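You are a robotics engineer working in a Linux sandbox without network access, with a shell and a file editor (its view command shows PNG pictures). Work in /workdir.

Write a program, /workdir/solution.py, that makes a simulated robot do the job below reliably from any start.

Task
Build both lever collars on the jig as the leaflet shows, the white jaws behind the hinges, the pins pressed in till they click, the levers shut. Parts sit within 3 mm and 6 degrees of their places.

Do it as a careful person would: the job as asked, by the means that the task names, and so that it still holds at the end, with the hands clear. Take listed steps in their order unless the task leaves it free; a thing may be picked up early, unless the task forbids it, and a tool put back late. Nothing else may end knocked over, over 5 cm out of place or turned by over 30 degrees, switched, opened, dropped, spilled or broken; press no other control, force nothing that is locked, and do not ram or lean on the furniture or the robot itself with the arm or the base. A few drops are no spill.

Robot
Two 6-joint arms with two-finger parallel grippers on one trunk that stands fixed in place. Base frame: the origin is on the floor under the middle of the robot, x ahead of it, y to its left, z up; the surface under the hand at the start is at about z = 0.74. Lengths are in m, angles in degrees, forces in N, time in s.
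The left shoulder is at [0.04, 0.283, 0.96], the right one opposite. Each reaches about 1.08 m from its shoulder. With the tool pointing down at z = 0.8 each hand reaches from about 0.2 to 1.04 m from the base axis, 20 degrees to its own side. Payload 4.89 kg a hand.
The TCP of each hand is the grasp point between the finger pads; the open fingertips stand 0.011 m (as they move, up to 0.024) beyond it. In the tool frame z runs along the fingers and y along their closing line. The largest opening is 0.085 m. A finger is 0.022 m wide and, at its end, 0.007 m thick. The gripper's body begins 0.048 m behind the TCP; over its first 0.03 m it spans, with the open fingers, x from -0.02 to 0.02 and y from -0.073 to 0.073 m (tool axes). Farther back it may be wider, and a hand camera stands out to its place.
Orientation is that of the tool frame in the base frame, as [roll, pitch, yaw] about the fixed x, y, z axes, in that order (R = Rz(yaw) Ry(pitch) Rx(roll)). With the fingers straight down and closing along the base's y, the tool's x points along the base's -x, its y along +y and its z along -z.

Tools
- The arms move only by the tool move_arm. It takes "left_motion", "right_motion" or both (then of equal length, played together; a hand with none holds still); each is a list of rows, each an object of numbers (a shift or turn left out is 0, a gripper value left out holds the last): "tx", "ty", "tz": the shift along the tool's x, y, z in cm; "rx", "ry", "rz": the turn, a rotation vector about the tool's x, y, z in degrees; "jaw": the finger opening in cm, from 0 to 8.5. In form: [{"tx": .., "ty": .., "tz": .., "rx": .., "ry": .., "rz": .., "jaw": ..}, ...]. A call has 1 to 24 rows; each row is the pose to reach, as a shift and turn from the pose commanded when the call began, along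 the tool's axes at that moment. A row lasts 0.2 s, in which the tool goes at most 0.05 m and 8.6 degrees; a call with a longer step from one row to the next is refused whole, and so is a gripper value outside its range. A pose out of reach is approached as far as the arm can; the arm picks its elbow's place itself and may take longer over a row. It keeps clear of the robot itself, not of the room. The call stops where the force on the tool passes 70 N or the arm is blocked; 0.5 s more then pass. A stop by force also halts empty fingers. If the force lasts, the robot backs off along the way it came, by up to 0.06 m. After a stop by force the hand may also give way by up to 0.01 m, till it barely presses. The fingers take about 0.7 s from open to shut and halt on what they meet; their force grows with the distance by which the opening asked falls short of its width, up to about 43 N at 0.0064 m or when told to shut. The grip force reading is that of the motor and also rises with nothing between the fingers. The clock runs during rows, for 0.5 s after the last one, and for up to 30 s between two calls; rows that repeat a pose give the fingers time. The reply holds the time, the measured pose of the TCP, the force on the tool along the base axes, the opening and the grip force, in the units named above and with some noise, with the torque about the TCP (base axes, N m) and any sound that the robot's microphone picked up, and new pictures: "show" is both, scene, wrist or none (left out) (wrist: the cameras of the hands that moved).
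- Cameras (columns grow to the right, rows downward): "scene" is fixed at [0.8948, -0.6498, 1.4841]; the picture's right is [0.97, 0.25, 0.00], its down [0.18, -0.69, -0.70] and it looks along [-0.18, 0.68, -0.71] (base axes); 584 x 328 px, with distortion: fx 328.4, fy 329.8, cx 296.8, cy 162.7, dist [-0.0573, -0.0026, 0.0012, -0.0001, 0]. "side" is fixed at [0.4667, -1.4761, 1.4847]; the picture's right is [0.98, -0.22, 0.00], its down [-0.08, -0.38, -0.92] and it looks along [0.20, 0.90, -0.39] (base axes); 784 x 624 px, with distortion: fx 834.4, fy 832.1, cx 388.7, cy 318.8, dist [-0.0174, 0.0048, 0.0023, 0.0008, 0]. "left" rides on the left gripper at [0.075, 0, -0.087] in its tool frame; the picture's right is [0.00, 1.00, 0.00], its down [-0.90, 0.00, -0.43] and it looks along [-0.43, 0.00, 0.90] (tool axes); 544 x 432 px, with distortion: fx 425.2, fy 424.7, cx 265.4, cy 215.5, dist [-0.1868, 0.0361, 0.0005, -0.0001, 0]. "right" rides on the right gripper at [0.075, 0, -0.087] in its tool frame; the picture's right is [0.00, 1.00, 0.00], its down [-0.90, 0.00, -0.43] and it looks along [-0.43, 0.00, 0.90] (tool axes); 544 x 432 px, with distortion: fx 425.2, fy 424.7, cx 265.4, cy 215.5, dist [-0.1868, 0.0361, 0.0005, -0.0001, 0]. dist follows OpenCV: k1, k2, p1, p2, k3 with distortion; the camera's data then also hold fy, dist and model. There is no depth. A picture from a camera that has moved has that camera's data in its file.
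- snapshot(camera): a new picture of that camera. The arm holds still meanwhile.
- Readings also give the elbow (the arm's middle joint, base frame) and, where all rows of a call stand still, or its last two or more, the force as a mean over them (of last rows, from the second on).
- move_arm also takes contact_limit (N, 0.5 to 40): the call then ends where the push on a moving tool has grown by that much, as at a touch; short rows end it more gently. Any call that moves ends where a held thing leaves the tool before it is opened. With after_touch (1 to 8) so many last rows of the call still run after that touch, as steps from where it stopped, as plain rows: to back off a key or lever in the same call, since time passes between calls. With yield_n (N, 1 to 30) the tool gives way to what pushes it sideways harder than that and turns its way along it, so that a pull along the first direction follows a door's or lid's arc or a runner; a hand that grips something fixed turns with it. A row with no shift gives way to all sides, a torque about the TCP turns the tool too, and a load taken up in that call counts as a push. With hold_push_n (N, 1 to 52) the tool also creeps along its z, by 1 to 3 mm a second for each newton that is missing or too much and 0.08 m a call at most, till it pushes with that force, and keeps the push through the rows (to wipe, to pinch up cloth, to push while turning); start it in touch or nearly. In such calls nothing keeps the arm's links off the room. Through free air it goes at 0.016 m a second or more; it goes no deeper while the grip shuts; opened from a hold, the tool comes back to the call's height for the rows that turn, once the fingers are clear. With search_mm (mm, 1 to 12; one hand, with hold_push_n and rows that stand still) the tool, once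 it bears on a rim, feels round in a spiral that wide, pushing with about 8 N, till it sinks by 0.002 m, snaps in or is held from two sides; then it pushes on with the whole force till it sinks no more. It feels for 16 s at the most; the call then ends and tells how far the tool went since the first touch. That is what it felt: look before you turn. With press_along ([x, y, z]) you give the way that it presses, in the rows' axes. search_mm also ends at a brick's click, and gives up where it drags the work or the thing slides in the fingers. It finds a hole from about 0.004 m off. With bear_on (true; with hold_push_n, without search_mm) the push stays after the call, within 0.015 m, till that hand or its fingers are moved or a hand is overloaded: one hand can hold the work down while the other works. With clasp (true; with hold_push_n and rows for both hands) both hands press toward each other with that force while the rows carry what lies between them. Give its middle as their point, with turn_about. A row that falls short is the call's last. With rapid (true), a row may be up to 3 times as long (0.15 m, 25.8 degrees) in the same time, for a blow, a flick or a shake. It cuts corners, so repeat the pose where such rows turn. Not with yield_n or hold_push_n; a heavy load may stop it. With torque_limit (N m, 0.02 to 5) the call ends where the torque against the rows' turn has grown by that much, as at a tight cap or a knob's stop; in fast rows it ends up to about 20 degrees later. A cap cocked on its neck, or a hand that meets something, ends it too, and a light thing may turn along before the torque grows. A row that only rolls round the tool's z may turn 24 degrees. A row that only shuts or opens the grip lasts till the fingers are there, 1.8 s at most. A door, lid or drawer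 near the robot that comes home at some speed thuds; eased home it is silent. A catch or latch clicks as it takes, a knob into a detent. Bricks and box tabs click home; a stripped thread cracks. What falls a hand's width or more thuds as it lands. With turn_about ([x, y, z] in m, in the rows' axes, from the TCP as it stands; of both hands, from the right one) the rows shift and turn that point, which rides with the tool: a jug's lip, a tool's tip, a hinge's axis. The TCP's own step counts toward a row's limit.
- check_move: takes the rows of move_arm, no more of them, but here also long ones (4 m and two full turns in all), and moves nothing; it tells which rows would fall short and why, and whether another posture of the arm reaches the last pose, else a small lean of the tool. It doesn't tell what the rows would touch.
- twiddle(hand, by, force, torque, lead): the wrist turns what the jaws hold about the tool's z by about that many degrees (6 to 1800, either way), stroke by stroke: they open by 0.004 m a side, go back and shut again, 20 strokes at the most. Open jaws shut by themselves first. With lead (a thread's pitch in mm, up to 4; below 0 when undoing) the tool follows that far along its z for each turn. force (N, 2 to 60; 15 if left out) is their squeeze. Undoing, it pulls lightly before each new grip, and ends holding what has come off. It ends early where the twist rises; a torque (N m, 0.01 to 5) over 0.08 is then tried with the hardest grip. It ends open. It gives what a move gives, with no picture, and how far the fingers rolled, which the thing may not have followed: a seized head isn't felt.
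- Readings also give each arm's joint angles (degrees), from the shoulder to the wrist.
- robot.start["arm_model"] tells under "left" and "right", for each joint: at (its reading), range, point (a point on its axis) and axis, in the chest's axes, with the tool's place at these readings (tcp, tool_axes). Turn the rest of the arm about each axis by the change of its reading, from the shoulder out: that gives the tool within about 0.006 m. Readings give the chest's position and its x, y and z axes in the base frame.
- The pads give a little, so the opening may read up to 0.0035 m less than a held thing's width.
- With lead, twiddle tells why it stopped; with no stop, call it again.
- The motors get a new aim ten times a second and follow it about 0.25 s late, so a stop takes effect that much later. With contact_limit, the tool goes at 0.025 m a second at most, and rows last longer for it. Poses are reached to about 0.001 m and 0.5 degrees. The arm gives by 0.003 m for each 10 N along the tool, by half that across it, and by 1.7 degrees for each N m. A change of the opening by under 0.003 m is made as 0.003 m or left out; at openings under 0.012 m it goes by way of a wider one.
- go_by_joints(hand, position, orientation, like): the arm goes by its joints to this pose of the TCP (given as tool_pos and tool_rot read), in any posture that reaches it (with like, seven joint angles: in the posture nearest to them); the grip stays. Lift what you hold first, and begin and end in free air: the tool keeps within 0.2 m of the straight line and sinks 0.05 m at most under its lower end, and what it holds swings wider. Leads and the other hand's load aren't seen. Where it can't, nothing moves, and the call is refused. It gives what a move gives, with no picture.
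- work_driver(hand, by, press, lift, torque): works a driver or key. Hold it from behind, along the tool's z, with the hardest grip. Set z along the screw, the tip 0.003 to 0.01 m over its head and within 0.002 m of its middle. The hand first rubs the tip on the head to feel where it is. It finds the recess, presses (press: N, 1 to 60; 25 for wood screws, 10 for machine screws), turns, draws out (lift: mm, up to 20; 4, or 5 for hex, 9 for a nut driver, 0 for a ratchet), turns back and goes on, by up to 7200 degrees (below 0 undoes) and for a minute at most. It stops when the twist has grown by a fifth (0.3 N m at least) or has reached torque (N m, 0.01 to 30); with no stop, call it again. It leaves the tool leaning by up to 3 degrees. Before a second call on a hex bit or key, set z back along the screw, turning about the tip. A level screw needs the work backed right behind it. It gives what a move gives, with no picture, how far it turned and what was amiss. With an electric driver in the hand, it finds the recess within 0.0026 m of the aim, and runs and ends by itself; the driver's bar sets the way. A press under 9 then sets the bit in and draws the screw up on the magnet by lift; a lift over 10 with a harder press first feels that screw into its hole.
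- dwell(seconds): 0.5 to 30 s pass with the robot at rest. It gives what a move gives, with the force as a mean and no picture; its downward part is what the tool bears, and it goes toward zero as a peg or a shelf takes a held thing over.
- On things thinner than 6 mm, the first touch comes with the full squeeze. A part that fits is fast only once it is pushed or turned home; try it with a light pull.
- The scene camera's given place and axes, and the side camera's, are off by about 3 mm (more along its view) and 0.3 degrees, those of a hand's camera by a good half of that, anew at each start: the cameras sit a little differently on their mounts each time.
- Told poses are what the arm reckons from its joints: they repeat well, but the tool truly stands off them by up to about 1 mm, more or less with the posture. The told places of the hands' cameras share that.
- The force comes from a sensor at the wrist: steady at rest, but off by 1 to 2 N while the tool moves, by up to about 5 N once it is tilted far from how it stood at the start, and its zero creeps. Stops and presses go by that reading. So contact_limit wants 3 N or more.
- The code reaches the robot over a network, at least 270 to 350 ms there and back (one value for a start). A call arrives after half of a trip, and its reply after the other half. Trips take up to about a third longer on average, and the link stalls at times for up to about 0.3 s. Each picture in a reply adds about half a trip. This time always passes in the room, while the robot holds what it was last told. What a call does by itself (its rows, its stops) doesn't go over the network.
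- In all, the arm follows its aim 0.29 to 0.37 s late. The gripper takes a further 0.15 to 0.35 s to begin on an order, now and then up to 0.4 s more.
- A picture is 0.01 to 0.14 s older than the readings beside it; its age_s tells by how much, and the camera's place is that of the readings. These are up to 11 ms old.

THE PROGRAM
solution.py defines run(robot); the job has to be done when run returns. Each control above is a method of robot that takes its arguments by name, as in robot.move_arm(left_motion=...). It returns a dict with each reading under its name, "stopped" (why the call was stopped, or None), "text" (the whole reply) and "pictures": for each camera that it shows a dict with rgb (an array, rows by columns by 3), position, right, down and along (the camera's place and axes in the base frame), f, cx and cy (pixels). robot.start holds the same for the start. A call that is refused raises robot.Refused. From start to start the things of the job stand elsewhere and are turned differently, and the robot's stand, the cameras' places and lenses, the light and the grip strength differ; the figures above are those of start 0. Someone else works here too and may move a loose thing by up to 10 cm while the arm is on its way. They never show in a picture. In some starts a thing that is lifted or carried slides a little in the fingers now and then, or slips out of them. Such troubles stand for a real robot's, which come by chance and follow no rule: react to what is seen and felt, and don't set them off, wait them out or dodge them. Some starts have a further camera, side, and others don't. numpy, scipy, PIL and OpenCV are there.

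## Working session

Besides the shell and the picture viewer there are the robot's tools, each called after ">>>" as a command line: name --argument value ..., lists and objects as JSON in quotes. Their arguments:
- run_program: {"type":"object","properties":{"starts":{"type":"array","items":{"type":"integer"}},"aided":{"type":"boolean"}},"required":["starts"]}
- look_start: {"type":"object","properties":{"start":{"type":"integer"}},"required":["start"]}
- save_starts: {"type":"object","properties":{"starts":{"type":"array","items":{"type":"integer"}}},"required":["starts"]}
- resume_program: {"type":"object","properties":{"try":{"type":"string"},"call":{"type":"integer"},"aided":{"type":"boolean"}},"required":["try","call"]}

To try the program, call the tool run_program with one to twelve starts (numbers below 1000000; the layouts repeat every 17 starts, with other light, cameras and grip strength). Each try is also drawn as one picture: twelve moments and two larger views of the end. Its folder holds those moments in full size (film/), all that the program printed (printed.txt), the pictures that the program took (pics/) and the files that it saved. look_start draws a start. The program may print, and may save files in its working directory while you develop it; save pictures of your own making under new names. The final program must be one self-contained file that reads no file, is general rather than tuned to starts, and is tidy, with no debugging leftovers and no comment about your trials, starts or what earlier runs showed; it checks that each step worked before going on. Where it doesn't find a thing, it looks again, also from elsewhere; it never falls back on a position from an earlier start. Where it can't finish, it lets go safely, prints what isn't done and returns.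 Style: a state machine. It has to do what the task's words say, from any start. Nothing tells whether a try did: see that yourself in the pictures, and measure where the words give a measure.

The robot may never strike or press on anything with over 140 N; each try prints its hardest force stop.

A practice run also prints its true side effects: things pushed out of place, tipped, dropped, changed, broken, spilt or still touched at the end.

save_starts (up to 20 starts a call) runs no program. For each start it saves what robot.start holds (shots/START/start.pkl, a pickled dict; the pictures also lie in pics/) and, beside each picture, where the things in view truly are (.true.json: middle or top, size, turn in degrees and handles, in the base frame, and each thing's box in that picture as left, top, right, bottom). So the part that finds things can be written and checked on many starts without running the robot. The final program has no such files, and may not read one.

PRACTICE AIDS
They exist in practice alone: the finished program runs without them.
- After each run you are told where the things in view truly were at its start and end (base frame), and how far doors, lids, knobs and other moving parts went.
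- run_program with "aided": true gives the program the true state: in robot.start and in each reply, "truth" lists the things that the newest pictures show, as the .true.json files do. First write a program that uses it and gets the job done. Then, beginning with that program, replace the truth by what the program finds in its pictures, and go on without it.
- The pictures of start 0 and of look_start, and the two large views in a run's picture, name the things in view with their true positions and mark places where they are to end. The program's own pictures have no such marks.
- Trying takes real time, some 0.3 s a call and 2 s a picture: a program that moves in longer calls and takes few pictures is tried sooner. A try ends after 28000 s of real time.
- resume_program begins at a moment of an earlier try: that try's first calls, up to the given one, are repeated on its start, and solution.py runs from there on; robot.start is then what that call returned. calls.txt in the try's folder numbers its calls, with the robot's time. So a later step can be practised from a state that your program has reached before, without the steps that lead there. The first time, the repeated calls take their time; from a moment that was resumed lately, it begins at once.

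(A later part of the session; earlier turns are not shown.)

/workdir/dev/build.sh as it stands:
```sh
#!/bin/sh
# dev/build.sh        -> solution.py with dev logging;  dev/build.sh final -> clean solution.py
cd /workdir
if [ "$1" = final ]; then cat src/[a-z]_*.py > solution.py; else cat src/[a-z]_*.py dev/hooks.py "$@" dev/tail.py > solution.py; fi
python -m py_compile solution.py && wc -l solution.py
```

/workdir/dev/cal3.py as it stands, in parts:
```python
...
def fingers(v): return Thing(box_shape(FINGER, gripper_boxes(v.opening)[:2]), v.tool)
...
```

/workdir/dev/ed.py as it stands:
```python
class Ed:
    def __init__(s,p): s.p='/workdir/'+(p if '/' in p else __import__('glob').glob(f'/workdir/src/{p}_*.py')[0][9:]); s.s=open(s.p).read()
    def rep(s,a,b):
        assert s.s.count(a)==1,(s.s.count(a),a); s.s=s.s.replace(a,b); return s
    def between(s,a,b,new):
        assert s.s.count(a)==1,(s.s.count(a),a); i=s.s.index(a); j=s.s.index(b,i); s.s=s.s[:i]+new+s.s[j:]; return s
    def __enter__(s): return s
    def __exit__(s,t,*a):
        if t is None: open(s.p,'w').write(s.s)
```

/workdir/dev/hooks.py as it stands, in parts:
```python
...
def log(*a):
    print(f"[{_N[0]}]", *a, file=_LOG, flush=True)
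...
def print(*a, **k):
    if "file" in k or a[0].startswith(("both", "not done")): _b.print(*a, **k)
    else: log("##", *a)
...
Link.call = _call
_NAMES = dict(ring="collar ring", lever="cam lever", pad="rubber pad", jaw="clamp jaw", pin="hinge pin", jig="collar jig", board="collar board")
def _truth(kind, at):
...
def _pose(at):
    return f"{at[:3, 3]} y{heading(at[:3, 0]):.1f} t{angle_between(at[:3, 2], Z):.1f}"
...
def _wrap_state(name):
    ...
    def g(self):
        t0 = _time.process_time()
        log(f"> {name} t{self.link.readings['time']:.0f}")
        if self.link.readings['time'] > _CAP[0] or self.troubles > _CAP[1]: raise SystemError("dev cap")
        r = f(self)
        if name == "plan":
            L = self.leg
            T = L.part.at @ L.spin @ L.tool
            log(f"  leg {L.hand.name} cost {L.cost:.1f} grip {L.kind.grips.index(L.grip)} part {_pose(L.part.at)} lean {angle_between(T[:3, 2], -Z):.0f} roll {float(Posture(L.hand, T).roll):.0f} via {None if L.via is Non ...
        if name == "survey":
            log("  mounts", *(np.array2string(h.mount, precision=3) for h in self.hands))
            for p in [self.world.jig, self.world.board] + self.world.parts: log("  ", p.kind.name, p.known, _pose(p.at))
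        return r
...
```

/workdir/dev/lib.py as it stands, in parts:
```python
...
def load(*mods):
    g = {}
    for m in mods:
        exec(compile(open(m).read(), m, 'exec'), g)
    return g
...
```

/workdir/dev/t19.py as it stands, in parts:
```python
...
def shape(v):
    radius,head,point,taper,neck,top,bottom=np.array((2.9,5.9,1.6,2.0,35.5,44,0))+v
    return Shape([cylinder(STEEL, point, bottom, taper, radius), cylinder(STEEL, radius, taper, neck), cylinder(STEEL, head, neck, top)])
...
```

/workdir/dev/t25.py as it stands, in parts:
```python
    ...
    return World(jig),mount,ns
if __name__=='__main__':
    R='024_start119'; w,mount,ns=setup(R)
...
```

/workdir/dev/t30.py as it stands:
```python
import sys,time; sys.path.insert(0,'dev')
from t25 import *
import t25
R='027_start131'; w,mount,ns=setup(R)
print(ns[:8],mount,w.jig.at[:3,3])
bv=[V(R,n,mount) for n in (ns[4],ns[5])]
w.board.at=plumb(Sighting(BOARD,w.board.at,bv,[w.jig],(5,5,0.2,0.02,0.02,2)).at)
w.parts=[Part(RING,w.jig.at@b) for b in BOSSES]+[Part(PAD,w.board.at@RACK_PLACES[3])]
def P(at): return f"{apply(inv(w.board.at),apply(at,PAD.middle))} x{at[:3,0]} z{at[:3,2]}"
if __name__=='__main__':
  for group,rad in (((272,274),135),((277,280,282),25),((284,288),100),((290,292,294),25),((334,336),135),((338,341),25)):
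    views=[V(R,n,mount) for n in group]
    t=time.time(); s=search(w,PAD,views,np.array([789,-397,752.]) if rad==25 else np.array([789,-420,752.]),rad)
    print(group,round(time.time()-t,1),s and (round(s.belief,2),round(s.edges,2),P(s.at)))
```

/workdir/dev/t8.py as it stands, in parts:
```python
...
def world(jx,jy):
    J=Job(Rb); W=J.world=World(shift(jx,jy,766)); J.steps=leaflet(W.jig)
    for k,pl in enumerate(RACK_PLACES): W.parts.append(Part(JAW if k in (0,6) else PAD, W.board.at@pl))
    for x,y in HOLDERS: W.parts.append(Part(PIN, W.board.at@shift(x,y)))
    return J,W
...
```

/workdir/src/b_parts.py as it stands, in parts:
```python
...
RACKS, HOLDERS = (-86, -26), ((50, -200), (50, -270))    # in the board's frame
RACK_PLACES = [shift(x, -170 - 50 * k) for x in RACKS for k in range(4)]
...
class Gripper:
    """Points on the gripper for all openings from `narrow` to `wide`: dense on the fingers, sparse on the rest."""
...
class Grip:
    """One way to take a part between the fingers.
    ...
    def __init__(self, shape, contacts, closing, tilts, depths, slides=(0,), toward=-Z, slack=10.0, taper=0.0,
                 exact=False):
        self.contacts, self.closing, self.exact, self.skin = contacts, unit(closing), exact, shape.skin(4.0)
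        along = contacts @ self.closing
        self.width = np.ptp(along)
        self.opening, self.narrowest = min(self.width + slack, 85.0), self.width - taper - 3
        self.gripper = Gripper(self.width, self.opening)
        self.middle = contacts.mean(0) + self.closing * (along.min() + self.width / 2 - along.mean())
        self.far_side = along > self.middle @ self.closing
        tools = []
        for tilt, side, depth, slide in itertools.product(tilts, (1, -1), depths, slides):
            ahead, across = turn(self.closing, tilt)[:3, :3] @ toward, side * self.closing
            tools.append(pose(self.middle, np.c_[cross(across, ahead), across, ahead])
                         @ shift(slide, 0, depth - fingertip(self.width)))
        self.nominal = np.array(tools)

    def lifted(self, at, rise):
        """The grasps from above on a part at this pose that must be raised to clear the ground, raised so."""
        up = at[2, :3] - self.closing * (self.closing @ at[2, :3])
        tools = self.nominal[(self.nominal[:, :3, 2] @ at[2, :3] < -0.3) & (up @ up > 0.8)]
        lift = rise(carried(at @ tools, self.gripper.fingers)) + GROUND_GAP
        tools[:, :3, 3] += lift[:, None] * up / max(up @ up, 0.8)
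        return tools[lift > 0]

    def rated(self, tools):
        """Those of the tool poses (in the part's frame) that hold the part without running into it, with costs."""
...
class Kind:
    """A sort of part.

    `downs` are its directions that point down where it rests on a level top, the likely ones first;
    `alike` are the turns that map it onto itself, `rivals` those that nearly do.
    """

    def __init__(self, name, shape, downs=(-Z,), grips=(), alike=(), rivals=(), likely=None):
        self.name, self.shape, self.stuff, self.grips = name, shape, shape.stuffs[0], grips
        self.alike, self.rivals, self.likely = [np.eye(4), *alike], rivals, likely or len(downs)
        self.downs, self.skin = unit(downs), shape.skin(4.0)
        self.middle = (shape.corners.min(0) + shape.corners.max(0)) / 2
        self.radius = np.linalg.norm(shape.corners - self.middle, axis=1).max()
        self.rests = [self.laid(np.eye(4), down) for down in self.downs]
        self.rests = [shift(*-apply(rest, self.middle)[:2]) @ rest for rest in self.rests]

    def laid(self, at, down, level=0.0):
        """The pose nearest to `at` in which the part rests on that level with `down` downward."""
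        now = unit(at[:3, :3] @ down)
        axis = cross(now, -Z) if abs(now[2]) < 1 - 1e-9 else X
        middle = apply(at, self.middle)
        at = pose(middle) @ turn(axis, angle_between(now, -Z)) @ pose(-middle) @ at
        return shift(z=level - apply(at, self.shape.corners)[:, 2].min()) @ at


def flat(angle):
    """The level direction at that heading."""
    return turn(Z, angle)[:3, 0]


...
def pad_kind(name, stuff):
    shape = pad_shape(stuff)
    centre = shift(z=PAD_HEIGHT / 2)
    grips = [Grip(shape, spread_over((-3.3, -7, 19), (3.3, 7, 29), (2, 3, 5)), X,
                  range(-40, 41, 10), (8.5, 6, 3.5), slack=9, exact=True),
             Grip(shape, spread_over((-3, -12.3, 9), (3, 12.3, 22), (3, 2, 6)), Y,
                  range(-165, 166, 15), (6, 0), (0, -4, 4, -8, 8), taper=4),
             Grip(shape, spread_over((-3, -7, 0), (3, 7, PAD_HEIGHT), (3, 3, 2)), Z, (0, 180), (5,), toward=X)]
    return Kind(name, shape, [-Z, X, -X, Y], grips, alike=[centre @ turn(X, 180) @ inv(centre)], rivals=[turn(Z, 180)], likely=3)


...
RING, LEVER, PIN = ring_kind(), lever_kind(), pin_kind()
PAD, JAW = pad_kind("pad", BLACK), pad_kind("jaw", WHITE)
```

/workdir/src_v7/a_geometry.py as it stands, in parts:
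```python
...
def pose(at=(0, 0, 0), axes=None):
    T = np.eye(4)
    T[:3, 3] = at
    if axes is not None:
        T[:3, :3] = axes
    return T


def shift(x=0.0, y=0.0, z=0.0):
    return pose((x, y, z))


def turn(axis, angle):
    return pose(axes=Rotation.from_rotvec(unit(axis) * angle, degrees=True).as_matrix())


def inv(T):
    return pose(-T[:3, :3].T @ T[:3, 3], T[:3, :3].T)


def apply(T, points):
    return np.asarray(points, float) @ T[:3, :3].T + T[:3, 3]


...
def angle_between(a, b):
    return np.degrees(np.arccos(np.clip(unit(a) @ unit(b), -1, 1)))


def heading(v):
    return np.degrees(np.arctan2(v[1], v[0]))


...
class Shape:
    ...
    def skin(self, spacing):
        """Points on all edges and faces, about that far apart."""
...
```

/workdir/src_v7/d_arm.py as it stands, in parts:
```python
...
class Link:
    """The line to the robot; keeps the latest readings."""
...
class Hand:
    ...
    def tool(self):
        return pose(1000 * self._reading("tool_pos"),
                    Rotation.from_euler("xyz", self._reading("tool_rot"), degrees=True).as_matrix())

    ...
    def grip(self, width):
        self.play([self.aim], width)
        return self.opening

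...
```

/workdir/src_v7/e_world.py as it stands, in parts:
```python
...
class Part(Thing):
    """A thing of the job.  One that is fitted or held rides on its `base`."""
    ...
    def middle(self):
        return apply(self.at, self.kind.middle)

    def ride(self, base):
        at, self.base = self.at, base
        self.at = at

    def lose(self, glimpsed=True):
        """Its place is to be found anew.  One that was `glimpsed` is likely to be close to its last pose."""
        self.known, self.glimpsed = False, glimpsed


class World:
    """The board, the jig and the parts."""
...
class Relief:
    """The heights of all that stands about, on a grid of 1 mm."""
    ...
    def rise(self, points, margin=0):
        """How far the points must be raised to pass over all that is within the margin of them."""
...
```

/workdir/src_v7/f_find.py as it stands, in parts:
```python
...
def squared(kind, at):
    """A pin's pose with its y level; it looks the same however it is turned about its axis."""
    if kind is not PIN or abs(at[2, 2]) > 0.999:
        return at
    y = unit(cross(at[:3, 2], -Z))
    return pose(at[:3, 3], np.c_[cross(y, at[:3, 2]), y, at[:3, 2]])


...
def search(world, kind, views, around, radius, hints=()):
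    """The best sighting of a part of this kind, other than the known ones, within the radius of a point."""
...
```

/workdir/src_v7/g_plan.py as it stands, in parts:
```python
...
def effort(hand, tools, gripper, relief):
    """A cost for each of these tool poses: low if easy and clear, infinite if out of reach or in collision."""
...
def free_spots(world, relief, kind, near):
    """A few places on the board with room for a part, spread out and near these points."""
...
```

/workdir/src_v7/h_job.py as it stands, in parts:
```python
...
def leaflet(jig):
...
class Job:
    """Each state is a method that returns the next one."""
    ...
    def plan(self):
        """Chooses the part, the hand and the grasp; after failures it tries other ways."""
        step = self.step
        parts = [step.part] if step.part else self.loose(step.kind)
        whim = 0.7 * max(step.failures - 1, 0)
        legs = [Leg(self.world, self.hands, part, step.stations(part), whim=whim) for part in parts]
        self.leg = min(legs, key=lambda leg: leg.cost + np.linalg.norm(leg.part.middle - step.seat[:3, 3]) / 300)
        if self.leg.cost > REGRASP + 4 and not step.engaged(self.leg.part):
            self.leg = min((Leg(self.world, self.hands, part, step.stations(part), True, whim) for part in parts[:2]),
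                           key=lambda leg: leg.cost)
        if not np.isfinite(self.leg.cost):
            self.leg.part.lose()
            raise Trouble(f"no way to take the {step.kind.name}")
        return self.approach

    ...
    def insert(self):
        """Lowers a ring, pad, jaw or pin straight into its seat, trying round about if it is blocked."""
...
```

```bash
cd /workdir && ls shots/12 && cat > dev/t31.py <<'E'
import sys,time,pickle; sys.path.insert(0,'dev')
from t25 import *
class Rb: pass
def make(layout):
    rb=Rb(); rb.start=pickle.load(open(f'shots/{layout}/start.pkl','rb'))
    job=Job(rb)
    T=[t for f in glob.glob(f'shots/{layout}/**/*.true.json',recursive=True) for t in (lambda d: d if isinstance(d,list) else d.get('things',[]))(json.load(open(f))) if t['name']=='collar jig' and 'centre' in t]
    c=np.array(T[0]['centre'])*1000
    w=job.world=World(shift(c[0],c[1],766)); job.steps=leaflet(w.jig)
    for s in job.steps[:2]:
        s.part=Part(RING,s.seat); s.part.ride(w.jig); w.parts.append(s.part); s.done=True
    job.left.parked=True
    return job,w
def desc(job,L):
    if not np.isfinite(L.cost): return 'NO WAY'
    T=L.part.at@L.spin@L.tool
    tip=apply(T,L.grip.gripper.fingers)[:,2].min()-752
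    return f"{L.hand.name} cost {L.cost:.1f} grip {L.kind.grips.index(L.grip)} lean {angle_between(T[:3,2],-Z):.0f} tilt-in-part {angle_between(L.tool[:3,2],-Z):.0f} tip {tip:.1f} via {None if L.via is None else (apply(inv(job.world.board.at),L.via[:3,3]),L.via[2,:3])}"
if __name__=='__main__':
  for layout in (12,0,5,9):
    job,w=make(layout); print(layout,w.jig.at[:3,3])
    for x,y,face in ((-26,-276,0),(-86,-180,0),(-86,-300,180)):
        at=w.board.at@shift(x,y,12.4)@turn(Z,face)@turn(X,90)@shift(z=-15.5)
        p=Part(PAD,at); w.parts.append(p)
        job.step=job.steps[8]; t=time.time()
        try: job.plan(); print('  ',x,y,face,desc(job,job.leg),round(time.time()-t,1))
        except Trouble as e: print('  ',x,y,face,e)
        w.parts.remove(p)
E
python3 dev/t31.py
```

```text
pics
start.pkl
12 [ 777. -120.  766.]
   -26 -276 0 right cost 19.3 grip 0 lean 50 tilt-in-part 40 tip 12.7 via (array([  77.45, -132.1 ,   -0.5 ]), array([0., 0., 1.])) 1.9
   -86 -180 0 right cost 19.2 grip 0 lean 50 tilt-in-part 40 tip 12.7 via (array([  77.45, -115.59,   -0.5 ]), array([0., 0., 1.])) 1.7
   -86 -300 180 right cost 19.5 grip 0 lean 50 tilt-in-part 40 tip 12.7 via (array([  77.45, -132.1 ,   -0.5 ]), array([0., 0., 1.])) 1.7
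0 [827. -20. 766.]
   -26 -276 0 right cost 20.5 grip 0 lean 50 tilt-in-part 40 tip 12.7 via (array([  38.72, -330.24,   -0.5 ]), array([0., 0., 1.])) 1.4
   -86 -180 0 right cost 21.9 grip 0 lean 50 tilt-in-part 40 tip 12.7 via (array([  77.45, -115.59,   -0.5 ]), array([0., 0., 1.])) 1.2
   -86 -300 180 right cost 20.7 grip 0 lean 50 tilt-in-part 40 tip 12.7 via (array([  38.72, -330.24,   -0.5 ]), array([0., 0., 1.])) 1.3
5 [827. -20. 766.]
   -26 -276 0 right cost 20.5 grip 0 lean 50 tilt-in-part 40 tip 12.7 via (array([  38.72, -330.24,   -0.5 ]), array([0., 0., 1.])) 1.4
   -86 -180 0 right cost 21.9 grip 0 lean 50 tilt-in-part 40 tip 12.7 via (array([  77.45, -115.59,   -0.5 ]), array([0., 0., 1.])) 1.2
   -86 -300 180 right cost 20.7 grip 0 lean 50 tilt-in-part 40 tip 12.7 via (array([  38.72, -330.24,   -0.5 ]), array([0., 0., 1.])) 1.4
9 [727. -70. 766.]
   -26 -276 0 right cost 19.3 grip 0 lean 50 tilt-in-part 40 tip 12.7 via (array([  77.45, -132.1 ,   -0.5 ]), array([0., 0., 1.])) 2.1
   -86 -180 0 right cost 19.2 grip 0 lean 50 tilt-in-part 40 tip 12.7 via (array([  77.45, -115.59,   -0.5 ]), array([0., 0., 1.])) 2.2
   -86 -300 180 right cost 19.5 grip 0 lean 50 tilt-in-part 40 tip 12.7 via (array([  77.45, -132.1 ,   -0.5 ]), array([0., 0., 1.])) 2.2
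```

```bash
cd /workdir && cat dev/drops.sh; for f in runs/*/log.txt; do if grep -q "has left the fingers" $f; then d=$(dirname $f); python3 - $d <<'E'
import sys,re
d=sys.argv[1]; L=open(d+'/log.txt').read().split('\n'); T={}
for l in open(d+'/trace.txt'):
    m=re.match(r'\[(\d+)\] t([\d.]+).*? p\[(.*?)\]',l)
    if m: T[int(m[1])]=(float(m[2]),m[3])
leg=state=None
for i,l in enumerate(L):
    if ' leg ' in l: leg=re.search(r'part (\[.*?\])',l)[1]
    if '> ' in l: state=l.split('> ')[1].split()[0]
    if 'has left the fingers' in l:
        n=int(l[1:l.index(']')]); k=l.split('the ')[1].split()[0]
        s=[x for x in L[i:i+40] if 'search' in x and ' b0' in x]
        print(d[5:],k,state,'from',leg,'tool',T.get(n,('',''))[1],'->',re.search(r'b0\S+ (\[.*?\] y\S+ t\S+)',s[0])[1] if s else None)
E
fi; done
```

```text
#!/bin/sh
for d in /workdir/runs/$1*; do awk -v d=$(basename $d) '/> [a-z_]+ t/{st=$3} /left the fingers|missed the|not where it was|met something/{print d, st, $0; n=5} n>0 && /search|measure|trouble: .*(seat|found)|leg /{print "      ", $0; n--; if ($0 ~ /leg |measure.*True/) n=0}' $d/log.txt | cut -c1-165; done
013_start2 pad set_down from [ 629.1 -389.8  751.4] tool  629.2 -392.   810.4 -> [ 628.5 -389.4  750.9] y2.1 t0.0
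013_start2 pad set_down from [ 628.7 -388.5  751.4] tool  638.7 -342.1  857.  -> [ 672.1 -312.9  754.9] y158.0 t90.0
016_start58 pad insert from [ 728.3 -291.   752.2] tool  782.5 -150.8  858.4 -> [ 752.6 -229.3  752.1] y3.8 t0.0
016_start58 pad insert from [ 728.4 -340.8  752.3] tool  759.9 -175.9  857.5 -> [ 751.3 -243.1  755.2] y7.0 t65.4
016_start58 lever set_down from [873.8 254.7 769. ] tool 827.1 215.2 844.7 -> [856.3 198.7 752. ] y106.8 t0.0
016_start60 pin set_down from [ 788.9 -247.   755. ] tool  834.3 -228.9  828.  -> [ 819.9 -234.8  754.5] y48.5 t84.3
016_start62 pin set_down from [ 789.7 -265.9  754.6] tool  799.6 -269.   826.4 -> [ 790.  -265.9  754.2] y-19.9 t84.3
016_start65 ring insert from [770.4  70.3 752.2] tool 769.8  70.9 830.7 -> [769.   70.6 752.4] y86.8 t0.0
016_start65 ring insert from [955.4 153.1 752.4] tool 954.1 154.1 844.6 -> [956.1 152.7 752.7] y179.7 t0.0
016_start66 pad insert from [ 729.1 -289.7  752.5] tool  730.6 -289.3  857.7 -> [ 730.5 -289.8  752.3] y-1.1 t0.9
016_start67 ring insert from [643.9 357.1 749.4] tool 643.6 361.9 846.7 -> [643.8 355.4 749.5] y-67.5 t12.2
016_start67 pad insert from [ 688.6 -340.5  752.1] tool  683.7 -106.6  857.4 -> [ 686.3 -157.3  752.1] y-70.5 t0.0
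019_start79 pin set_down from [ 788.9 -265.8  754.3] tool  793.7 -267.7  827.7 -> [ 786.2 -262.   754.4] y-16.0 t84.3
019_start84 pin insert from [ 777.4 -301.2  754.7] tool 729.3 -51.8 873.6 -> [ 808.1 -108.6  754.5] y27.3 t84.3
019_start84 pin insert from [ 830.1 -161.8  754.5] tool  716.  -138.5  865.5 -> [ 783.7 -152.7  754.5] y128.6 t84.3
021_start86 ring insert from [703.9 333.4 752.4] tool 704.9 326.4 842.4 -> [705.6 333.9 752.2] y-138.8 t0.0
021_start86 pad insert from [ 788.2 -190.6  752.2] tool  790.2 -193.4  857.9 -> [ 789.2 -191.2  751.5] y-1.9 t0.0
021_start86 lever slide_in from [863.2 320.7 755.1] tool 866.3 386.9 848.9 -> [892.1 370.1 756.1] y-124.4 t90.0
021_start89 pin insert from [ 837.1 -276.3  754.5] tool  792.9 -301.   868.5 -> [ 826.1 -282.8  754.2] y-152.0 t84.3
021_start91 pad insert from [ 678.8 -340.2  753.2] tool  678.8 -339.8  858.8 -> [ 679.6 -340.3  752.6] y0.0 t0.0
021_start91 pad insert from [ 679.8 -339.2  752.6] tool  677.5 -283.   858.5 -> [ 679.4 -326.2  752.6] y0.8 t0.0
021_start91 lever slide_in from [857.7 250.1 752.4] tool 679.   83.9 849.2 -> [758.8 180.7 752.7] y108.0 t0.0
021_start99 lever set_down from [922.2  33.7 751.7] tool 917.   70.2 845.2 -> [923.8  30.5 751.9] y-18.8 t0.0
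```

```bash
cd /workdir && python3 -c "import mujoco" 2>&1 | tail -1; nproc; cat > dev/t32.py <<'E'
import sys,time; sys.path.insert(0,'dev')
from t31 import *
from multiprocessing import Pool
def drop(w,kind,x,y,R):
    at=w.board.at@shift(x,y,100)@R@pose(-kind.middle)
    return shift(z=Relief(w).rise(apply(at,kind.shape.skin(1.0))))@at
flatp=lambda yaw,s=1: turn(Z,yaw)@turn(Y,90*s)
pinl=lambda yaw,t=84.3: turn(Z,yaw)@turn(Y,-t)
C=[]
for yaw in (0,40,90): C.append(('pad between racks',PAD,-56,-240,flatp(yaw)))
for yaw in (0,40,90): C.append(('pad on rails',PAD,-86,-240,flatp(yaw,-1)))
C+= [('pad leaning on rail 25',PAD,-40,-240,turn(Y,65)),('pad leaning on rail 25 b',PAD,-40,-240,turn(Y,-25)@turn(Y,90)@turn(X,90)),
     ('pad leaning steep',PAD,-42,-240,turn(Y,30)),('pad edge leaning steep',PAD,-42,-240,turn(Y,30)@turn(X,90)),
     ('pad upright by rail',PAD,-40,-240,np.eye(4)),('pad upright across',PAD,-56,-240,turn(Z,90)),
     ('pad flat between rack and jig',PAD,-56,-133,flatp(0)),('pad flat by jig',PAD,-114,-50,flatp(90)),('pad flat by jig 2',PAD,-117,-50,flatp(0)),
     ('pad on jig',PAD,-38,-103,flatp(0)),('pad on jig',PAD,-85,5,flatp(90)),('pad on jig',PAD,10,8,flatp(30)),
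     ('pad in ring',PAD,-30,-50,flatp(0)),('pad in ring',PAD,-30,-50,flatp(30)),('pad upright in ring',PAD,-30,-50,np.eye(4)),
     ('pad on ring',PAD,-30,-80,flatp(0)),('pad by holder',PAD,27,-200,flatp(90)),('pad on table',PAD,-155,-200,flatp(90)),
     ('pin between racks',PIN,-56,-240,pinl(90)),('pin between racks',PIN,-56,-240,pinl(50)),('pin by rail',PIN,-41,-240,pinl(90)),
     ('pin in groove',PIN,-26,-240,pinl(90,68)),('pin in groove',PIN,-26,-240,pinl(-90,68)),('pin across rails',PIN,-26,-240,pinl(0)),('pin leaning on rail',PIN,-40,-240,pinl(0,105)),
     ('pin by jig',PIN,31,-50,pinl(90)),('pin on jig',PIN,15,-50,pinl(90)),('pin on jig',PIN,-38,-100,pinl(0)),('pin on jig',PIN,-90,-5,pinl(90)),
     ('pin between rings',PIN,-30,7.5,pinl(0)),('pin in ring',PIN,-30,-50,pinl(0)),('pin in ring',PIN,-30,-50,pinl(45)),('pin on ring',PIN,-30,-80,pinl(0))]
def one(a):
    layout,(name,kind,x,y,R)=a
    job,w=make(layout)
    at=squared(kind,drop(w,kind,x,y,R)); p=Part(kind,at); w.parts.append(p)
    job.step=job.steps[8 if kind is PAD else 13]
    try: job.plan(); r=desc(job,job.leg)[:60]
    except Trouble as e: r='NO WAY'
    return f"{name:30s} z{p.middle[2]-752:5.1f} {r}"
def idx(i): return one((int(sys.argv[1]),C[i]))
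if __name__=='__main__':
    with Pool(4) as P: print('\n'.join(P.map(idx,range(len(C)))))
E
OMP_NUM_THREADS=1 python3 dev/t32.py 12
```

```text
2
pad between racks              z  3.4 right cost 20.7 grip 1 lean 45 tilt-in-part 45 tip 0.7 via (
pad between racks              z  3.4 NO WAY
pad between racks              z  3.4 right cost 33.5 grip 2 lean 0 tilt-in-part 90 tip 0.7 via (a
pad on rails                   z 15.4 right cost 19.5 grip 1 lean 45 tilt-in-part 135 tip 12.7 via
pad on rails                   z 15.4 right cost 19.5 grip 1 lean 45 tilt-in-part 135 tip 12.7 via
pad on rails                   z 15.4 right cost 17.2 grip 1 lean 45 tilt-in-part 135 tip 3.4 via 
pad leaning on rail 25         z 13.6 right cost 16.3 grip 1 lean 35 tilt-in-part 30 tip 7.2 via (
pad leaning on rail 25 b       z 13.6 right cost 34.1 grip 2 lean 25 tilt-in-part 90 tip 6.5 via (
pad leaning steep              z 14.7 right cost 13.1 grip 1 lean 15 tilt-in-part 165 tip 8.1 via 
pad edge leaning steep         z 12.4 NO WAY
pad upright by rail            z 15.0 right cost 0.9 grip 0 lean 0 tilt-in-part 0 tip 17.5 via Non
pad upright across             z 15.0 right cost 9.7 grip 0 lean 0 tilt-in-part 0 tip 15.0 via (ar
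pad flat between rack and jig  z  3.4 right cost 35.9 grip 2 lean 0 tilt-in-part 90 tip 0.7 via (a
pad flat by jig                z  3.4 right cost 33.0 grip 2 lean 0 tilt-in-part 90 tip 0.7 via (a
pad flat by jig 2              z  3.4 right cost 20.8 grip 1 lean 45 tilt-in-part 45 tip 2.8 via (
pad on jig                     z 21.9 right cost 33.3 grip 2 lean 0 tilt-in-part 90 tip 19.2 via (
pad on jig                     z 16.5 right cost 33.6 grip 1 lean 0 tilt-in-part 90 tip 16.5 via (
pad on jig                     z 16.5 right cost 36.8 grip 1 lean 0 tilt-in-part 90 tip 16.5 via (
pad in ring                    z 21.9 right cost 35.6 grip 1 lean 0 tilt-in-part 90 tip 19.2 via (
pad in ring                    z 21.9 NO WAY
pad upright in ring            z 33.5 right cost 1.6 grip 0 lean 0 tilt-in-part 0 tip 36.0 via Non
pad on ring                    z 53.2 right cost 18.0 grip 1 lean 30 tilt-in-part 120 tip 40.5 via
pad by holder                  z  3.4 right cost 33.9 grip 2 lean 0 tilt-in-part 90 tip 0.7 via (a
pad on table                   z -8.6 right cost 35.4 grip 2 lean 0 tilt-in-part 90 tip -11.3 via 
pin between racks              z  4.6 right cost 21.3 grip 1 lean 0 tilt-in-part 84 tip 0.7 via (a
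pin between racks              z  4.6 NO WAY
pin by rail                    z 12.5 right cost 18.5 grip 0 lean 15 tilt-in-part 84 tip 8.4 via (
pin in groove                  z 10.2 right cost 6.1 grip 0 lean 30 tilt-in-part 38 tip 12.7 via N
pin in groove                  z 10.2 right cost 6.1 grip 0 lean 30 tilt-in-part 38 tip 12.7 via N
pin across rails               z 15.5 right cost 5.7 grip 0 lean 46 tilt-in-part 38 tip 5.2 via No
pin leaning on rail            z 13.4 right cost 10.1 grip 0 lean 51 tilt-in-part 54 tip 3.6 via N
pin by jig                     z 13.6 right cost 23.6 grip 0 lean 15 tilt-in-part 84 tip 9.5 via (
pin on jig                     z 17.7 NO WAY
pin on jig                     z 20.8 NO WAY
pin on jig                     z 17.7 right cost 22.7 grip 1 lean 14 tilt-in-part 98 tip 13.8 via 
pin between rings              z 17.7 NO WAY
pin in ring                    z 23.1 right cost 20.1 grip 1 lean 0 tilt-in-part 84 tip 19.2 via (
pin in ring                    z 23.1 right cost 20.1 grip 1 lean 0 tilt-in-part 84 tip 19.2 via (
pin on ring                    z 54.4 right cost 6.9 grip 0 lean 38 tilt-in-part 46 tip 50.5 via N
```

```bash
cd /workdir && python3 - <<'E'
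import sys; sys.path.insert(0,'/workdir/dev')
from ed import Ed
with Ed('b') as e:
    e.rep("""    return Kind(name, shape, [-Z, X, -X, Y], grips, alike=[centre @ turn(X, 180) @ inv(centre)], rivals=[turn(Z, 180)], likely=3)""",
"""    return Kind(name, shape, [-Z, X, -X, Y], grips, alike=[centre @ turn(X, 180) @ inv(centre)],
                rivals=[turn(Z, 180)], likely=3)""")
    e.rep("self.gripper = Gripper(self.width, self.opening)","self.gripper = Gripper(self.width - taper, self.opening)")
    e.rep("""    `downs` are its directions that point down where it rests on a level top, the likely ones first;
""","""    `downs` are its directions that point down where it rests on a level top or in a rack, the `likely` ones first;
""")
with Ed('g') as e:
    e.s+='''

class Rescue:
    """Stands in for a leg where no grip suits a part's cramped place: it is pinched anyhow and taken into the open."""

    def __init__(self, world, hands, part, whim=0.0):
        relief, lowest = Relief(world, part), apply(part.at, part.shape.corners)[:, 2].min()
        vias = [pose(spot - np.r_[part.middle[:2], lowest]) @ part.at
                for spot, _ in free_spots(world, relief, part.kind, [part.middle])]
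        self.part, self.spin, self.cost = part, np.eye(4), np.inf
        for grip in self.pinches():
            tools, costs = grip.rated(np.concatenate([grip.nominal, grip.lifted(part.at, relief.rise)]))
            costs = costs + grip.width / 20 + whim * np.random.default_rng().random(len(tools))
            for hand, via in itertools.product(hands, vias[:2] if len(tools) else ()):
                total = costs + sum(effort(hand, at @ tools, grip.gripper, relief) for at in (part.at, via))
                if total.min() < self.cost:
                    self.cost, self.tool = total.min(), tools[total.argmin()]
                    self.hand, self.grip, self.via = hand, grip, via

    def pinches(self):
        """Grips from above, at all headings, on whatever of the part comes between the fingers."""
        kind, axes = self.part.kind, self.part.at[:3, :3]
        for angle, slide in itertools.product(range(0, 180, 15), (0, -7, 7)):
            closing, beside = flat(angle) @ axes, flat(angle + 90) @ axes
            contacts = kind.skin[np.abs((kind.skin - kind.middle) @ beside - slide) < 12.5]
            width = np.ptp(contacts @ closing)
            if width < 80:
                yield Grip(kind.shape, contacts, closing, (0, -20, 20), (5,), (0, -4, 4, -8, 8), toward=-axes[2],
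                           slack=5, taper=width - 5)
'''
with Ed('h') as e:
    e.rep("""        if not np.isfinite(self.leg.cost):
            self.leg.part.lose()
""","""        if not np.isfinite(self.leg.cost) and not step.part:
            self.leg = Rescue(self.world, self.hands, self.leg.part, whim)
        if not np.isfinite(self.leg.cost):
            self.leg.part.lose()
""")
E
python3 - <<'E'
s=open('/workdir/dev/t31.py').read()
s=s.replace("""grip {L.kind.grips.index(L.grip)} lean""","""grip {L.kind.grips.index(L.grip) if isinstance(L,Leg) else f'ROUGH w{L.grip.width:.0f} yaw{heading(T[:3,1]):.0f} off{np.round(apply(inv(T),L.part.middle)[:2])}'} lean""")
open('/workdir/dev/t31.py','w').write(s)
s=open('/workdir/dev/t32.py').read()
s=s.replace("[:60]","[:90]").replace("Pool(4)","Pool(2)").replace("    try: job.plan(); r=","    t=time.time()\n    try: job.plan(); r=f'{time.time()-t:.1f}s '+")
open('/workdir/dev/t32.py','w').write(s)
E
OMP_NUM_THREADS=1 python3 dev/t32.py 12 | grep "ROUGH\|NO WAY"; echo; OMP_NUM_THREADS=1 python3 dev/t32.py 0 | grep "ROUGH\|NO WAY"
```

```text
pad between racks              z  3.4 2.4s right cost 6.2 grip ROUGH w35 yaw105 off[0. 0.] lean 0 tilt-in-part 90 tip 0.7 via (array(
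pad edge leaning steep         z 12.4 2.3s right cost 5.0 grip ROUGH w30 yaw90 off[1. 0.] lean 0 tilt-in-part 90 tip 12.7 via (array(
pad in ring                    z 21.9 NO WAY
pin between racks              z  4.6 1.2s right cost 4.6 grip ROUGH w29 yaw90 off[-6.  6.] lean 0 tilt-in-part 84 tip 0.7 via (array
pin on jig                     z 17.7 NO WAY
pin on jig                     z 20.8 1.3s right cost 6.6 grip ROUGH w28 yaw135 off[-10.  -6.] lean 0 tilt-in-part 84 tip 19.2 via (a
pin between rings              z 17.7 NO WAY

pad between racks              z  3.4 1.8s right cost 8.3 grip ROUGH w38 yaw90 off[7. 0.] lean 20 tilt-in-part 105 tip 0.7 via (array
pad edge leaning steep         z 12.4 1.9s right cost 5.7 grip ROUGH w30 yaw90 off[3. 0.] lean 20 tilt-in-part 90 tip 7.7 via (array(
pad flat between rack and jig  z  3.4 1.6s right cost 11.4 grip ROUGH w30 yaw0 off[-3.  0.] lean 20 tilt-in-part 90 tip 1.7 via (arra
pad on jig                     z 21.9 NO WAY
pad on jig                     z 16.5 NO WAY
pad in ring                    z 21.9 NO WAY
pad in ring                    z 21.9 NO WAY
pad by holder                  z  3.4 1.7s right cost 7.5 grip ROUGH w30 yaw90 off[-2.  0.] lean 20 tilt-in-part 90 tip 0.7 via (arra
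pad on table                   z -8.6 1.6s right cost 7.5 grip ROUGH w30 yaw90 off[-2.  0.] lean 20 tilt-in-part 90 tip -11.3 via (ar
pin between racks              z  4.6 1.2s right cost 7.5 grip ROUGH w29 yaw90 off[-0.  6.] lean 20 tilt-in-part 72 tip 0.7 via (arra
pin by jig                     z 13.6 NO WAY
pin on jig                     z 17.7 NO WAY
pin on jig                     z 20.8 1.2s right cost 9.5 grip ROUGH w21 yaw120 off[-13.  -6.] lean 20 tilt-in-part 67 tip 16.7 via (
pin between rings              z 17.7 NO WAY
```

```bash
cd /workdir && python3 - <<'E'
import sys; sys.path.insert(0,'/workdir/dev')
from ed import Ed
with Ed('g') as e:
    e.rep("""                yield Grip(kind.shape, contacts, closing, (0, -20, 20), (5,), (0, -4, 4, -8, 8), toward=-axes[2],
                           slack=5, taper=width - 5)
""","""                yield Grip(kind.shape, contacts, closing, range(-40, 41, 10), (6, 3, 2), range(-9, 10, 3),
                           toward=-axes[2], slack=5, taper=width - 5)
""")
E
OMP_NUM_THREADS=1 python3 dev/t32.py 12 | grep "ROUGH\|NO WAY"; echo; OMP_NUM_THREADS=1 python3 dev/t32.py 0 | grep "ROUGH\|NO WAY"
```

```text
pad between racks              z  3.4 3.5s right cost 6.2 grip ROUGH w35 yaw105 off[0. 0.] lean 0 tilt-in-part 90 tip 0.7 via (array(
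pad edge leaning steep         z 12.4 4.9s right cost 4.9 grip ROUGH w30 yaw90 off[-7.  0.] lean 0 tilt-in-part 90 tip 4.1 via (array
pad in ring                    z 21.9 NO WAY
pin between racks              z  4.6 3.1s right cost 4.6 grip ROUGH w29 yaw90 off[-6.  6.] lean 0 tilt-in-part 84 tip 0.7 via (array
pin on jig                     z 17.7 NO WAY
pin on jig                     z 20.8 3.1s right cost 6.5 grip ROUGH w21 yaw120 off[-17.  -6.] lean 0 tilt-in-part 84 tip 19.2 via (a
pin between rings              z 17.7 3.3s right cost 8.3 grip ROUGH w5 yaw90 off[1. 0.] lean 0 tilt-in-part 84 tip 15.4 via (array([

pad between racks              z  3.4 3.4s right cost 6.8 grip ROUGH w35 yaw105 off[1. 0.] lean 10 tilt-in-part 99 tip 0.7 via (array
pad edge leaning steep         z 12.4 4.2s right cost 5.5 grip ROUGH w30 yaw90 off[-1.  0.] lean 10 tilt-in-part 90 tip 9.5 via (arra
pad flat between rack and jig  z  3.4 2.8s right cost 9.8 grip ROUGH w30 yaw0 off[-6.  0.] lean 30 tilt-in-part 90 tip 2.8 via (array
pad on jig                     z 21.9 NO WAY
pad on jig                     z 16.5 NO WAY
pad in ring                    z 21.9 3.3s right cost 9.4 grip ROUGH w25 yaw90 off[3. 0.] lean 10 tilt-in-part 100 tip 19.2 via (arra
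pad in ring                    z 21.9 NO WAY
pad by holder                  z  3.4 3.0s right cost 6.1 grip ROUGH w30 yaw90 off[-3.  0.] lean 10 tilt-in-part 90 tip 0.7 via (arra
pad on table                   z -8.6 3.1s right cost 6.1 grip ROUGH w30 yaw90 off[-3.  0.] lean 10 tilt-in-part 90 tip -11.3 via (ar
pin between racks              z  4.6 3.0s right cost 6.5 grip ROUGH w29 yaw90 off[4. 6.] lean 20 tilt-in-part 72 tip 2.3 via (array(
pin by jig                     z 13.6 NO WAY
pin on jig                     z 17.7 NO WAY
pin on jig                     z 20.8 2.9s right cost 9.2 grip ROUGH w28 yaw135 off[-11.  -6.] lean 10 tilt-in-part 77 tip 17.3 via (
pin between rings              z 17.7 NO WAY
```

```bash
cd /workdir && wc -l runs/027_start131/calls.txt; sed -n 260,275p runs/027_start131/calls.txt | tr '\n' ';'; cat dev/tail.py; cat dev/x_paths.py | head -40; python3 - <<'E'
import sys; sys.path.insert(0,'dev')
from t30 import *
import pickle
print(w.jig.at[:3,3],heading(w.jig.at[:3,0]),w.board.at[:3,3],heading(w.board.at[:3,0]),np.round(mount,3).tolist())
s=pickle.load(open('shots/12/start.pkl','rb')); print({h:{k:s['arm_model'][h][k] for k in ('point','axis')} for h in ('left','right')})
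E
```

```text
504 runs/027_start131/calls.txt
260 685.9 s move_arm;261 698.8 s move_arm;262 702.5 s move_arm;263 703.7 s move_arm;264 707.7 s move_arm;265 708.9 s move_arm;266 721.1 s move_arm;267 722.3 s move_arm;268 725.9 s move_arm;269 727.1 s move_arm;270 754.9 s move_arm;271 756.1 s move_arm;272 759.7 s move_arm;273 761.0 s move_arm;274 777.5 s move_arm;275 778.6 s move_arm;
_run0 = run
def run(robot):
    import traceback, time
    t0 = time.process_time()
    try:
        _run0(robot)
    except Exception:
        log('CRASH', traceback.format_exc()); print('crash logged')
    log('cpu', round(time.process_time() - t0, 1))

# ---- test of rarely used paths: wrong belief about the jig; ring seated with a turned goal, then put right ----
_DONE = set()
_choose0 = Job.choose
def _choose(self):
    r = _choose0(self)
    if self.step and self.step.name == "pad 1 in ring 2" and "jig" not in _DONE:
        _DONE.add("jig"); log("TEST: belief about the jig is shifted")
        self.world.jig.at = self.world.jig.at @ shift(25, -45) @ turn(Z, 10)
    return r
Job.choose = _choose
_inspect1 = Job.inspect
def _inspect(self):
    for k, angle in enumerate((3.5, -3.5)):
        self.steps[k].local = BOSSES[k] @ turn(Z, angle * (self.inspections == 0))
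    log("TEST: inspection", self.inspections)
    return _inspect1(self)
Job.inspect = _inspect
[5, 9, 12, 16, 19, 22, 49, 52] [-0.86  0.59  1.13 -0.19 -0.15  0.1 ] [ 776.55 -120.19  767.18]
[ 776.55 -120.19  767.18] 0.09681108529957468 [ 815.02 -120.43  752.42] 0.0705682211169663 [-0.865, 0.587, 1.127, -0.193, -0.154, 0.104]
{'left': {'point': [[0.06, 0.42, 0.0], [0.0242, 0.2867, 0.0], [0.0242, 0.2867, 0.0], [0.1084, 0.3997, 0.4218], [0.4761, 0.3008, 0.3287], [0.4431, 0.1782, 0.3287], [0.5397, 0.1521, 0.2287]], 'axis': [[0.0, 0.0, -1.0], [0.2597, 0.9657, 0.0], [0.0, 0.0, 0.0], [0.2597, 0.9657, 0.0], [-0.2597, -0.9657, 0.0], [0.9657, -0.2597, 0.0005], [-0.0003, 0.0008, 1.0]]}, 'right': {'point': [[0.06, -0.42, 0.0], [0.0748, -0.2828, 0.0], [0.0748, -0.2828, 0.0], [0.1568, -0.4234, 0.4139], [0.5439, -0.4653, 0.3689], [0.5576, -0.339, 0.3689], [0.6571, -0.3499, 0.269]], 'axis': [[0.0, 0.0, 1.0], [0.1075, 0.9942, 0.0], [0.0, 0.0, 0.0], [0.1075, 0.9942, 0.0], [-0.1075, -0.9942, 0.0], [-0.9942, 0.1075, -0.001], [0.0009, -0.001, -1.0]]}}
```

```bash
cd /workdir && cat runs/027_start131/pics/272_right.json | head -c 600; echo; sed -n 222,250p runs/027_start131/calls.txt | awk '{printf "%s:%s ",$1,$2}'
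```

```text
{"position": [0.7404, -0.4463, 1.0047], "right": [-0.8684, 0.496, 0.0001], "down": [0.4485, 0.785, 0.4273], "along": [0.2118, 0.3711, -0.9041], "f": 425.2, "cx": 265.4, "cy": 215.5, "fy": 424.7, "dist": [-0.1868, 0.0361, 0.0005, -0.0001, 0], "model": "radial", "age_s": 0.027}
222:537.0 223:538.2 224:540.4 225:542.7 226:544.9 227:546.4 228:548.0 229:549.8 230:551.0 231:552.5 232:553.6 233:559.0 234:560.1 235:576.9 236:578.1 237:582.4 238:586.2 239:587.3 240:591.4 241:592.6 242:602.3 243:603.4 244:607.0 245:610.2 246:611.4 247:625.7 248:626.8 249:632.4 250:633.5 
```

```bash
cd /workdir && python3 - <<'E'
import pickle
s=pickle.load(open('shots/12/start.pkl','rb'))
M={h:{k:s['arm_model'][h][k] for k in ('point','axis')} for h in ('left','right')}
open('dev/x_131.py','w').write(f'''
# ---- practice only: takes up try 027_start131 after its pad has slipped ----
_MODEL = {M}
''' + '''_init1 = Link.__init__
def _init2(self, robot):
    _init1(self, robot); self.readings.setdefault("arm_model", _MODEL); self.readings.setdefault("chest position", [0, 0, 0.96])
Link.__init__ = _init2
_CAP[0] = 3000
def _find_jig(self):
    w = self.world = World(shift(776.55, -120.19, 767.18) @ turn(Z, 0.1)); w.board.at = shift(815.02, -120.43, 752.42)
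    self.right.mount = np.array([-0.865, 0.587, 1.127, -0.193, -0.154, 0.104]); self.left.parked = True
    self.all_steps = leaflet(w.jig); self.steps = self.all_steps[:10]
    for s in self.steps[:8]:
        s.part = Part(s.kind, s.seat); s.part.ride(s.base); s.done = True; w.parts.append(s.part)
    w.parts += [Part(PAD, w.board.at @ RACK_PLACES[3]), Part(PIN, w.board.at @ shift(*HOLDERS[0])),
                Part(PIN, w.board.at @ shift(*HOLDERS[1]), known=False), Part(PAD, w.board.at @ shift(-26, -290, 60), known=False)]
    return self.locate
Job.find_jig = _find_jig
''')
open('dev/x_rescue.py','w').write('''
# ---- practice only: the rough pinch is used where a proper grip would do, too ----
_TODO = [(PAD, 0, 99), (PAD, 35, 99), (PAD, 37.5, 99), (PIN, 22, 32), (PIN, 14, 22), (PIN, 42, 99)]
_pinches0, _choose0 = Rescue.pinches, Job.choose
def _choose(self):
    if not _TODO: return self.finish
    kind, lo, hi = _TODO.pop(0)
    part = self.world.parts[-1 if kind is PAD else -2]
    self.step = self.all_steps[8 if kind is PAD else 13]; self.step.failures = 0
    Rescue.pinches = lambda s: (g for g in _pinches0(s) if lo < g.width < hi)
    L = self.leg = Rescue(self.world, self.hands, part)
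    log("TEST", kind.name, _pose(part.at), "cost", L.cost)
    if not np.isfinite(L.cost): return self.choose
    log("   width", L.grip.width, "tool", _pose(part.at @ L.tool), "via", _pose(L.via))
    return self.approach
Job.choose = _choose
''')
s=open('dev/hooks.py').read()
s=s.replace("grip {L.kind.grips.index(L.grip)} part","grip {L.kind.grips.index(L.grip) if isinstance(L, Leg) else 'rough'} part")
open('dev/hooks.py','w').write(s)
E
dev/build.sh dev/x_131.py
```

```text
2244 solution.py
```

>>> resume_program --try "027_start131" --call 232

```text
start 131: the program ran to its end; ended at 784 s after 84 calls; force stops 0; side effects: none; picture: runs/028_start131/film.png
truly, at the start (base frame, m): collar ring middle [0.747, 0.07, 0.77], turned 180.0 degrees; clamp jaw middle [0.729, -0.29, 0.767], turned 0.0 degrees; rubber pad middle [0.729, -0.34, 0.767], turned 0.0 degrees; rubber pad middle [0.729, -0.39, 0.767], turned 0.0 degrees; rubber pad middle [0.729, -0.44, 0.767], turned 0.0 degrees; cam lever middle [0.86, 0.075, 0.764], turned -125.0 degrees; collar ring middle [0.698, 0.181, 0.77], turned -61.0 degrees; clamp jaw middle [0.789, -0.39, 0.767], turned 0.0 degrees; rubber pad middle [0.789, -0.44, 0.767], turned 0.0 degrees; rubber pad middle [0.789, -0.29, 0.767], turned 0.0 degrees; rubber pad middle [0.789, -0.34, 0.767], turned 0.0 degrees; cam lever middle [0.886, 0.221, 0.764], turned 150.0 degrees; hinge pin middle [0.865, -0.32, 0.774], turned -90.0 degrees; hinge pin middle [0.876, -0.403, 0.757], turned -32.0 degrees; collar jig middle [0.777, -0.12, 0.762], turned -90.0 degrees; collar board middle [0.815, -0.12, 0.761], turned -90.0 degrees
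truly, at the end (base frame, m): collar ring middle [0.776, -0.055, 0.784], turned 180.0 degrees; clamp jaw middle [0.756, -0.055, 0.786], turned 180.0 degrees; rubber pad middle [0.785, -0.026, 0.786], turned 90.0 degrees; rubber pad middle [0.813, -0.169, 0.786], turned 1.0 degrees; rubber pad middle [0.785, -0.198, 0.786], turned -89.0 degrees; cam lever middle [0.86, 0.075, 0.764], turned -125.0 degrees; collar ring middle [0.776, -0.17, 0.784], turned -179.0 degrees; clamp jaw middle [0.756, -0.17, 0.786], turned -179.0 degrees; rubber pad middle [0.784, -0.141, 0.786], turned 91.0 degrees; rubber pad middle [0.813, -0.054, 0.786], turned 0.0 degrees; rubber pad middle [0.785, -0.083, 0.786], turned -90.0 degrees; cam lever middle [0.887, 0.221, 0.764], turned 150.0 degrees; hinge pin middle [0.865, -0.32, 0.774], turned -90.0 degrees; hinge pin middle [0.876, -0.403, 0.757], turned -32.0 degrees; collar jig middle [0.777, -0.12, 0.762], turned -90.0 degrees; spray bottle trigger middle [0.312, -0.752, 0.985], turned to -0.0 degrees (shut 0.0, open 20.0)
truly, parts that move: spray bottle trigger turns from 0 (shut) to 20 (open) degrees: -0 at the start, -0 to -0 on the way, -0 at the end
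both collars are built
```

```bash
cd /workdir && cut -c1-170 runs/028_start131/log.txt | head -50; dev/build.sh dev/x_131.py dev/x_rescue.py
```

```text
[0] > locate t554
[4]   search pin at [ 865.  -390.4  752.4] cpu 5.0 b0.77 [ 889.1 -384.2  755.3] y-125.8 t84.3 
[10]   search pin at [ 876.2 -401.9  757.5] cpu 1.8 b0.63 [ 889.2 -384.2  755.2] y-125.7 t84.3 
[14]   search pad at [ 789.  -410.4  752.4] cpu 20.0 b0.70 [ 789.4 -380.4  765.4] y179.9 t90.0 
[21]   search pad at [ 789.4 -395.9  765.4] cpu 5.5 b0.68 [ 788.6 -380.7  764.9] y0.2 t90.8 
[21] ## step: pad 2 in ring 2
[21] > plan t634
[21]   leg right cost 0.9 grip 0 part [ 729.  -440.4  752.4] y0.0 t0.0 lean 0 roll 103 via None cpu 0.2
[21] > approach t634
[23]     sight pad b0.57 e0.58 c0.99 n52 d[-0.1  0.9  0.   0.2] 
[23]     sight pad b0.41 e0.43 c0.97 n52 d[ -0.1   0.6   0.  179.8] 
[23] > pick t644
[27] > insert t652
[31]     sight jig b0.88 e0.88 c0.73 n350 d[-0.1  0.8  0.1 -0. ] 
[31]     sight ring b0.73 e0.77 c0.97 n471 d[-0.   0.1  0.4  1.6] 
[31]     sight pad* b0.78 e0.82 c0.98 n38 d[ 0.4 -0.1 -0.4 -0. ] 
[31]     sight pad* b0.49 e0.59 c0.92 n38 d[-0.1 -0.  -5.3 -0. ] 
[31]     sight pad* b0.49 e0.60 c0.90 n37 d[ 0.2 -0.1 -7.1 -0. ] 
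[33]     feel False err [-0.1  0.6 17.1  0.1 -0.1 -0. ] F[-0.4  0.3 -1. ]
[34] > check t665
[36]     sight jig b0.85 e0.85 c0.72 n363 d[-0.1 -0.   0.2 -0. ] 
[36]     sight ring b0.76 e0.83 c0.95 n497 d[-0.1 -0.   0.3 -0.2] 
[36]   measure pad 2 in ring 2: True err [0. 0. 0. 0. 0. 0.]
[36] > press t669
[40] > square t678
[44] ## step: pad 3 in ring 2
[44] > plan t686
[44]   leg right cost 12.5 grip 0 part [ 788.6 -380.7  764.9] y0.2 t90.8 lean 61 roll -42 via None cpu 2.1
[44] > approach t686
[49]     sight pad b0.45 e0.48 c0.97 n50 d[ 2.1 -0.6  0.   0. ] 
[49]     sight pad b0.46 e0.51 c0.94 n51 d[   2.1   -0.8    0.1 -180. ] 
[49] > pick t700
[53] > insert t708
[58]     sight jig b0.87 e0.87 c0.86 n231 d[-0.2  0.1 -0.3 -0. ] 
[58]     sight ring b0.87 e0.91 c0.98 n640 d[-0.2 -0.4 -0.3  0.1] 
[58]     sight pad* b0.63 e0.68 c0.96 n50 d[-0.4 -0.3 -0.1  0.1] 
[58]     sight pad* b0.42 e0.49 c0.92 n51 d[ 0.6 -0.2 -3.   0. ] 
[58]     sight pad* b0.32 e0.47 c0.83 n53 d[ 0.6 -0.2 -7.1  0.1] 
[60]     feel False err [-0.   0.2 16.9 -0.1 -0.1 -0.1] F[ 0.   1.4 -1.2]
[61] > check t727
[63]     sight jig b0.84 e0.84 c0.78 n239 d[-0.1  0.  -0.4  0.1] 
[63]     sight ring b0.84 e0.90 c0.97 n538 d[ 0.   0.  -0.3  0. ] 
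[63]   measure pad 3 in ring 2: True err [0. 0. 0. 0. 0. 0.]
[63] > press t730
[67] > square t740
[71] > inspect t748
[77]     sight jig b0.82 e0.82 c0.71 n874 d[ 0.4 -0.3 -0.3 -0. ] 
[77]     sight ring b0.78 e0.84 c0.97 n1200 d[ 0.1  0.7 -0.3  0. ] 
[77]   measure ring 1: True err [-0.1 -0.7  0.   0.   0.   0. ]
[77]   measure jaw in ring 1: True err [ 0.  0.  0.  0.  0. -0.]
2260 solution.py
```

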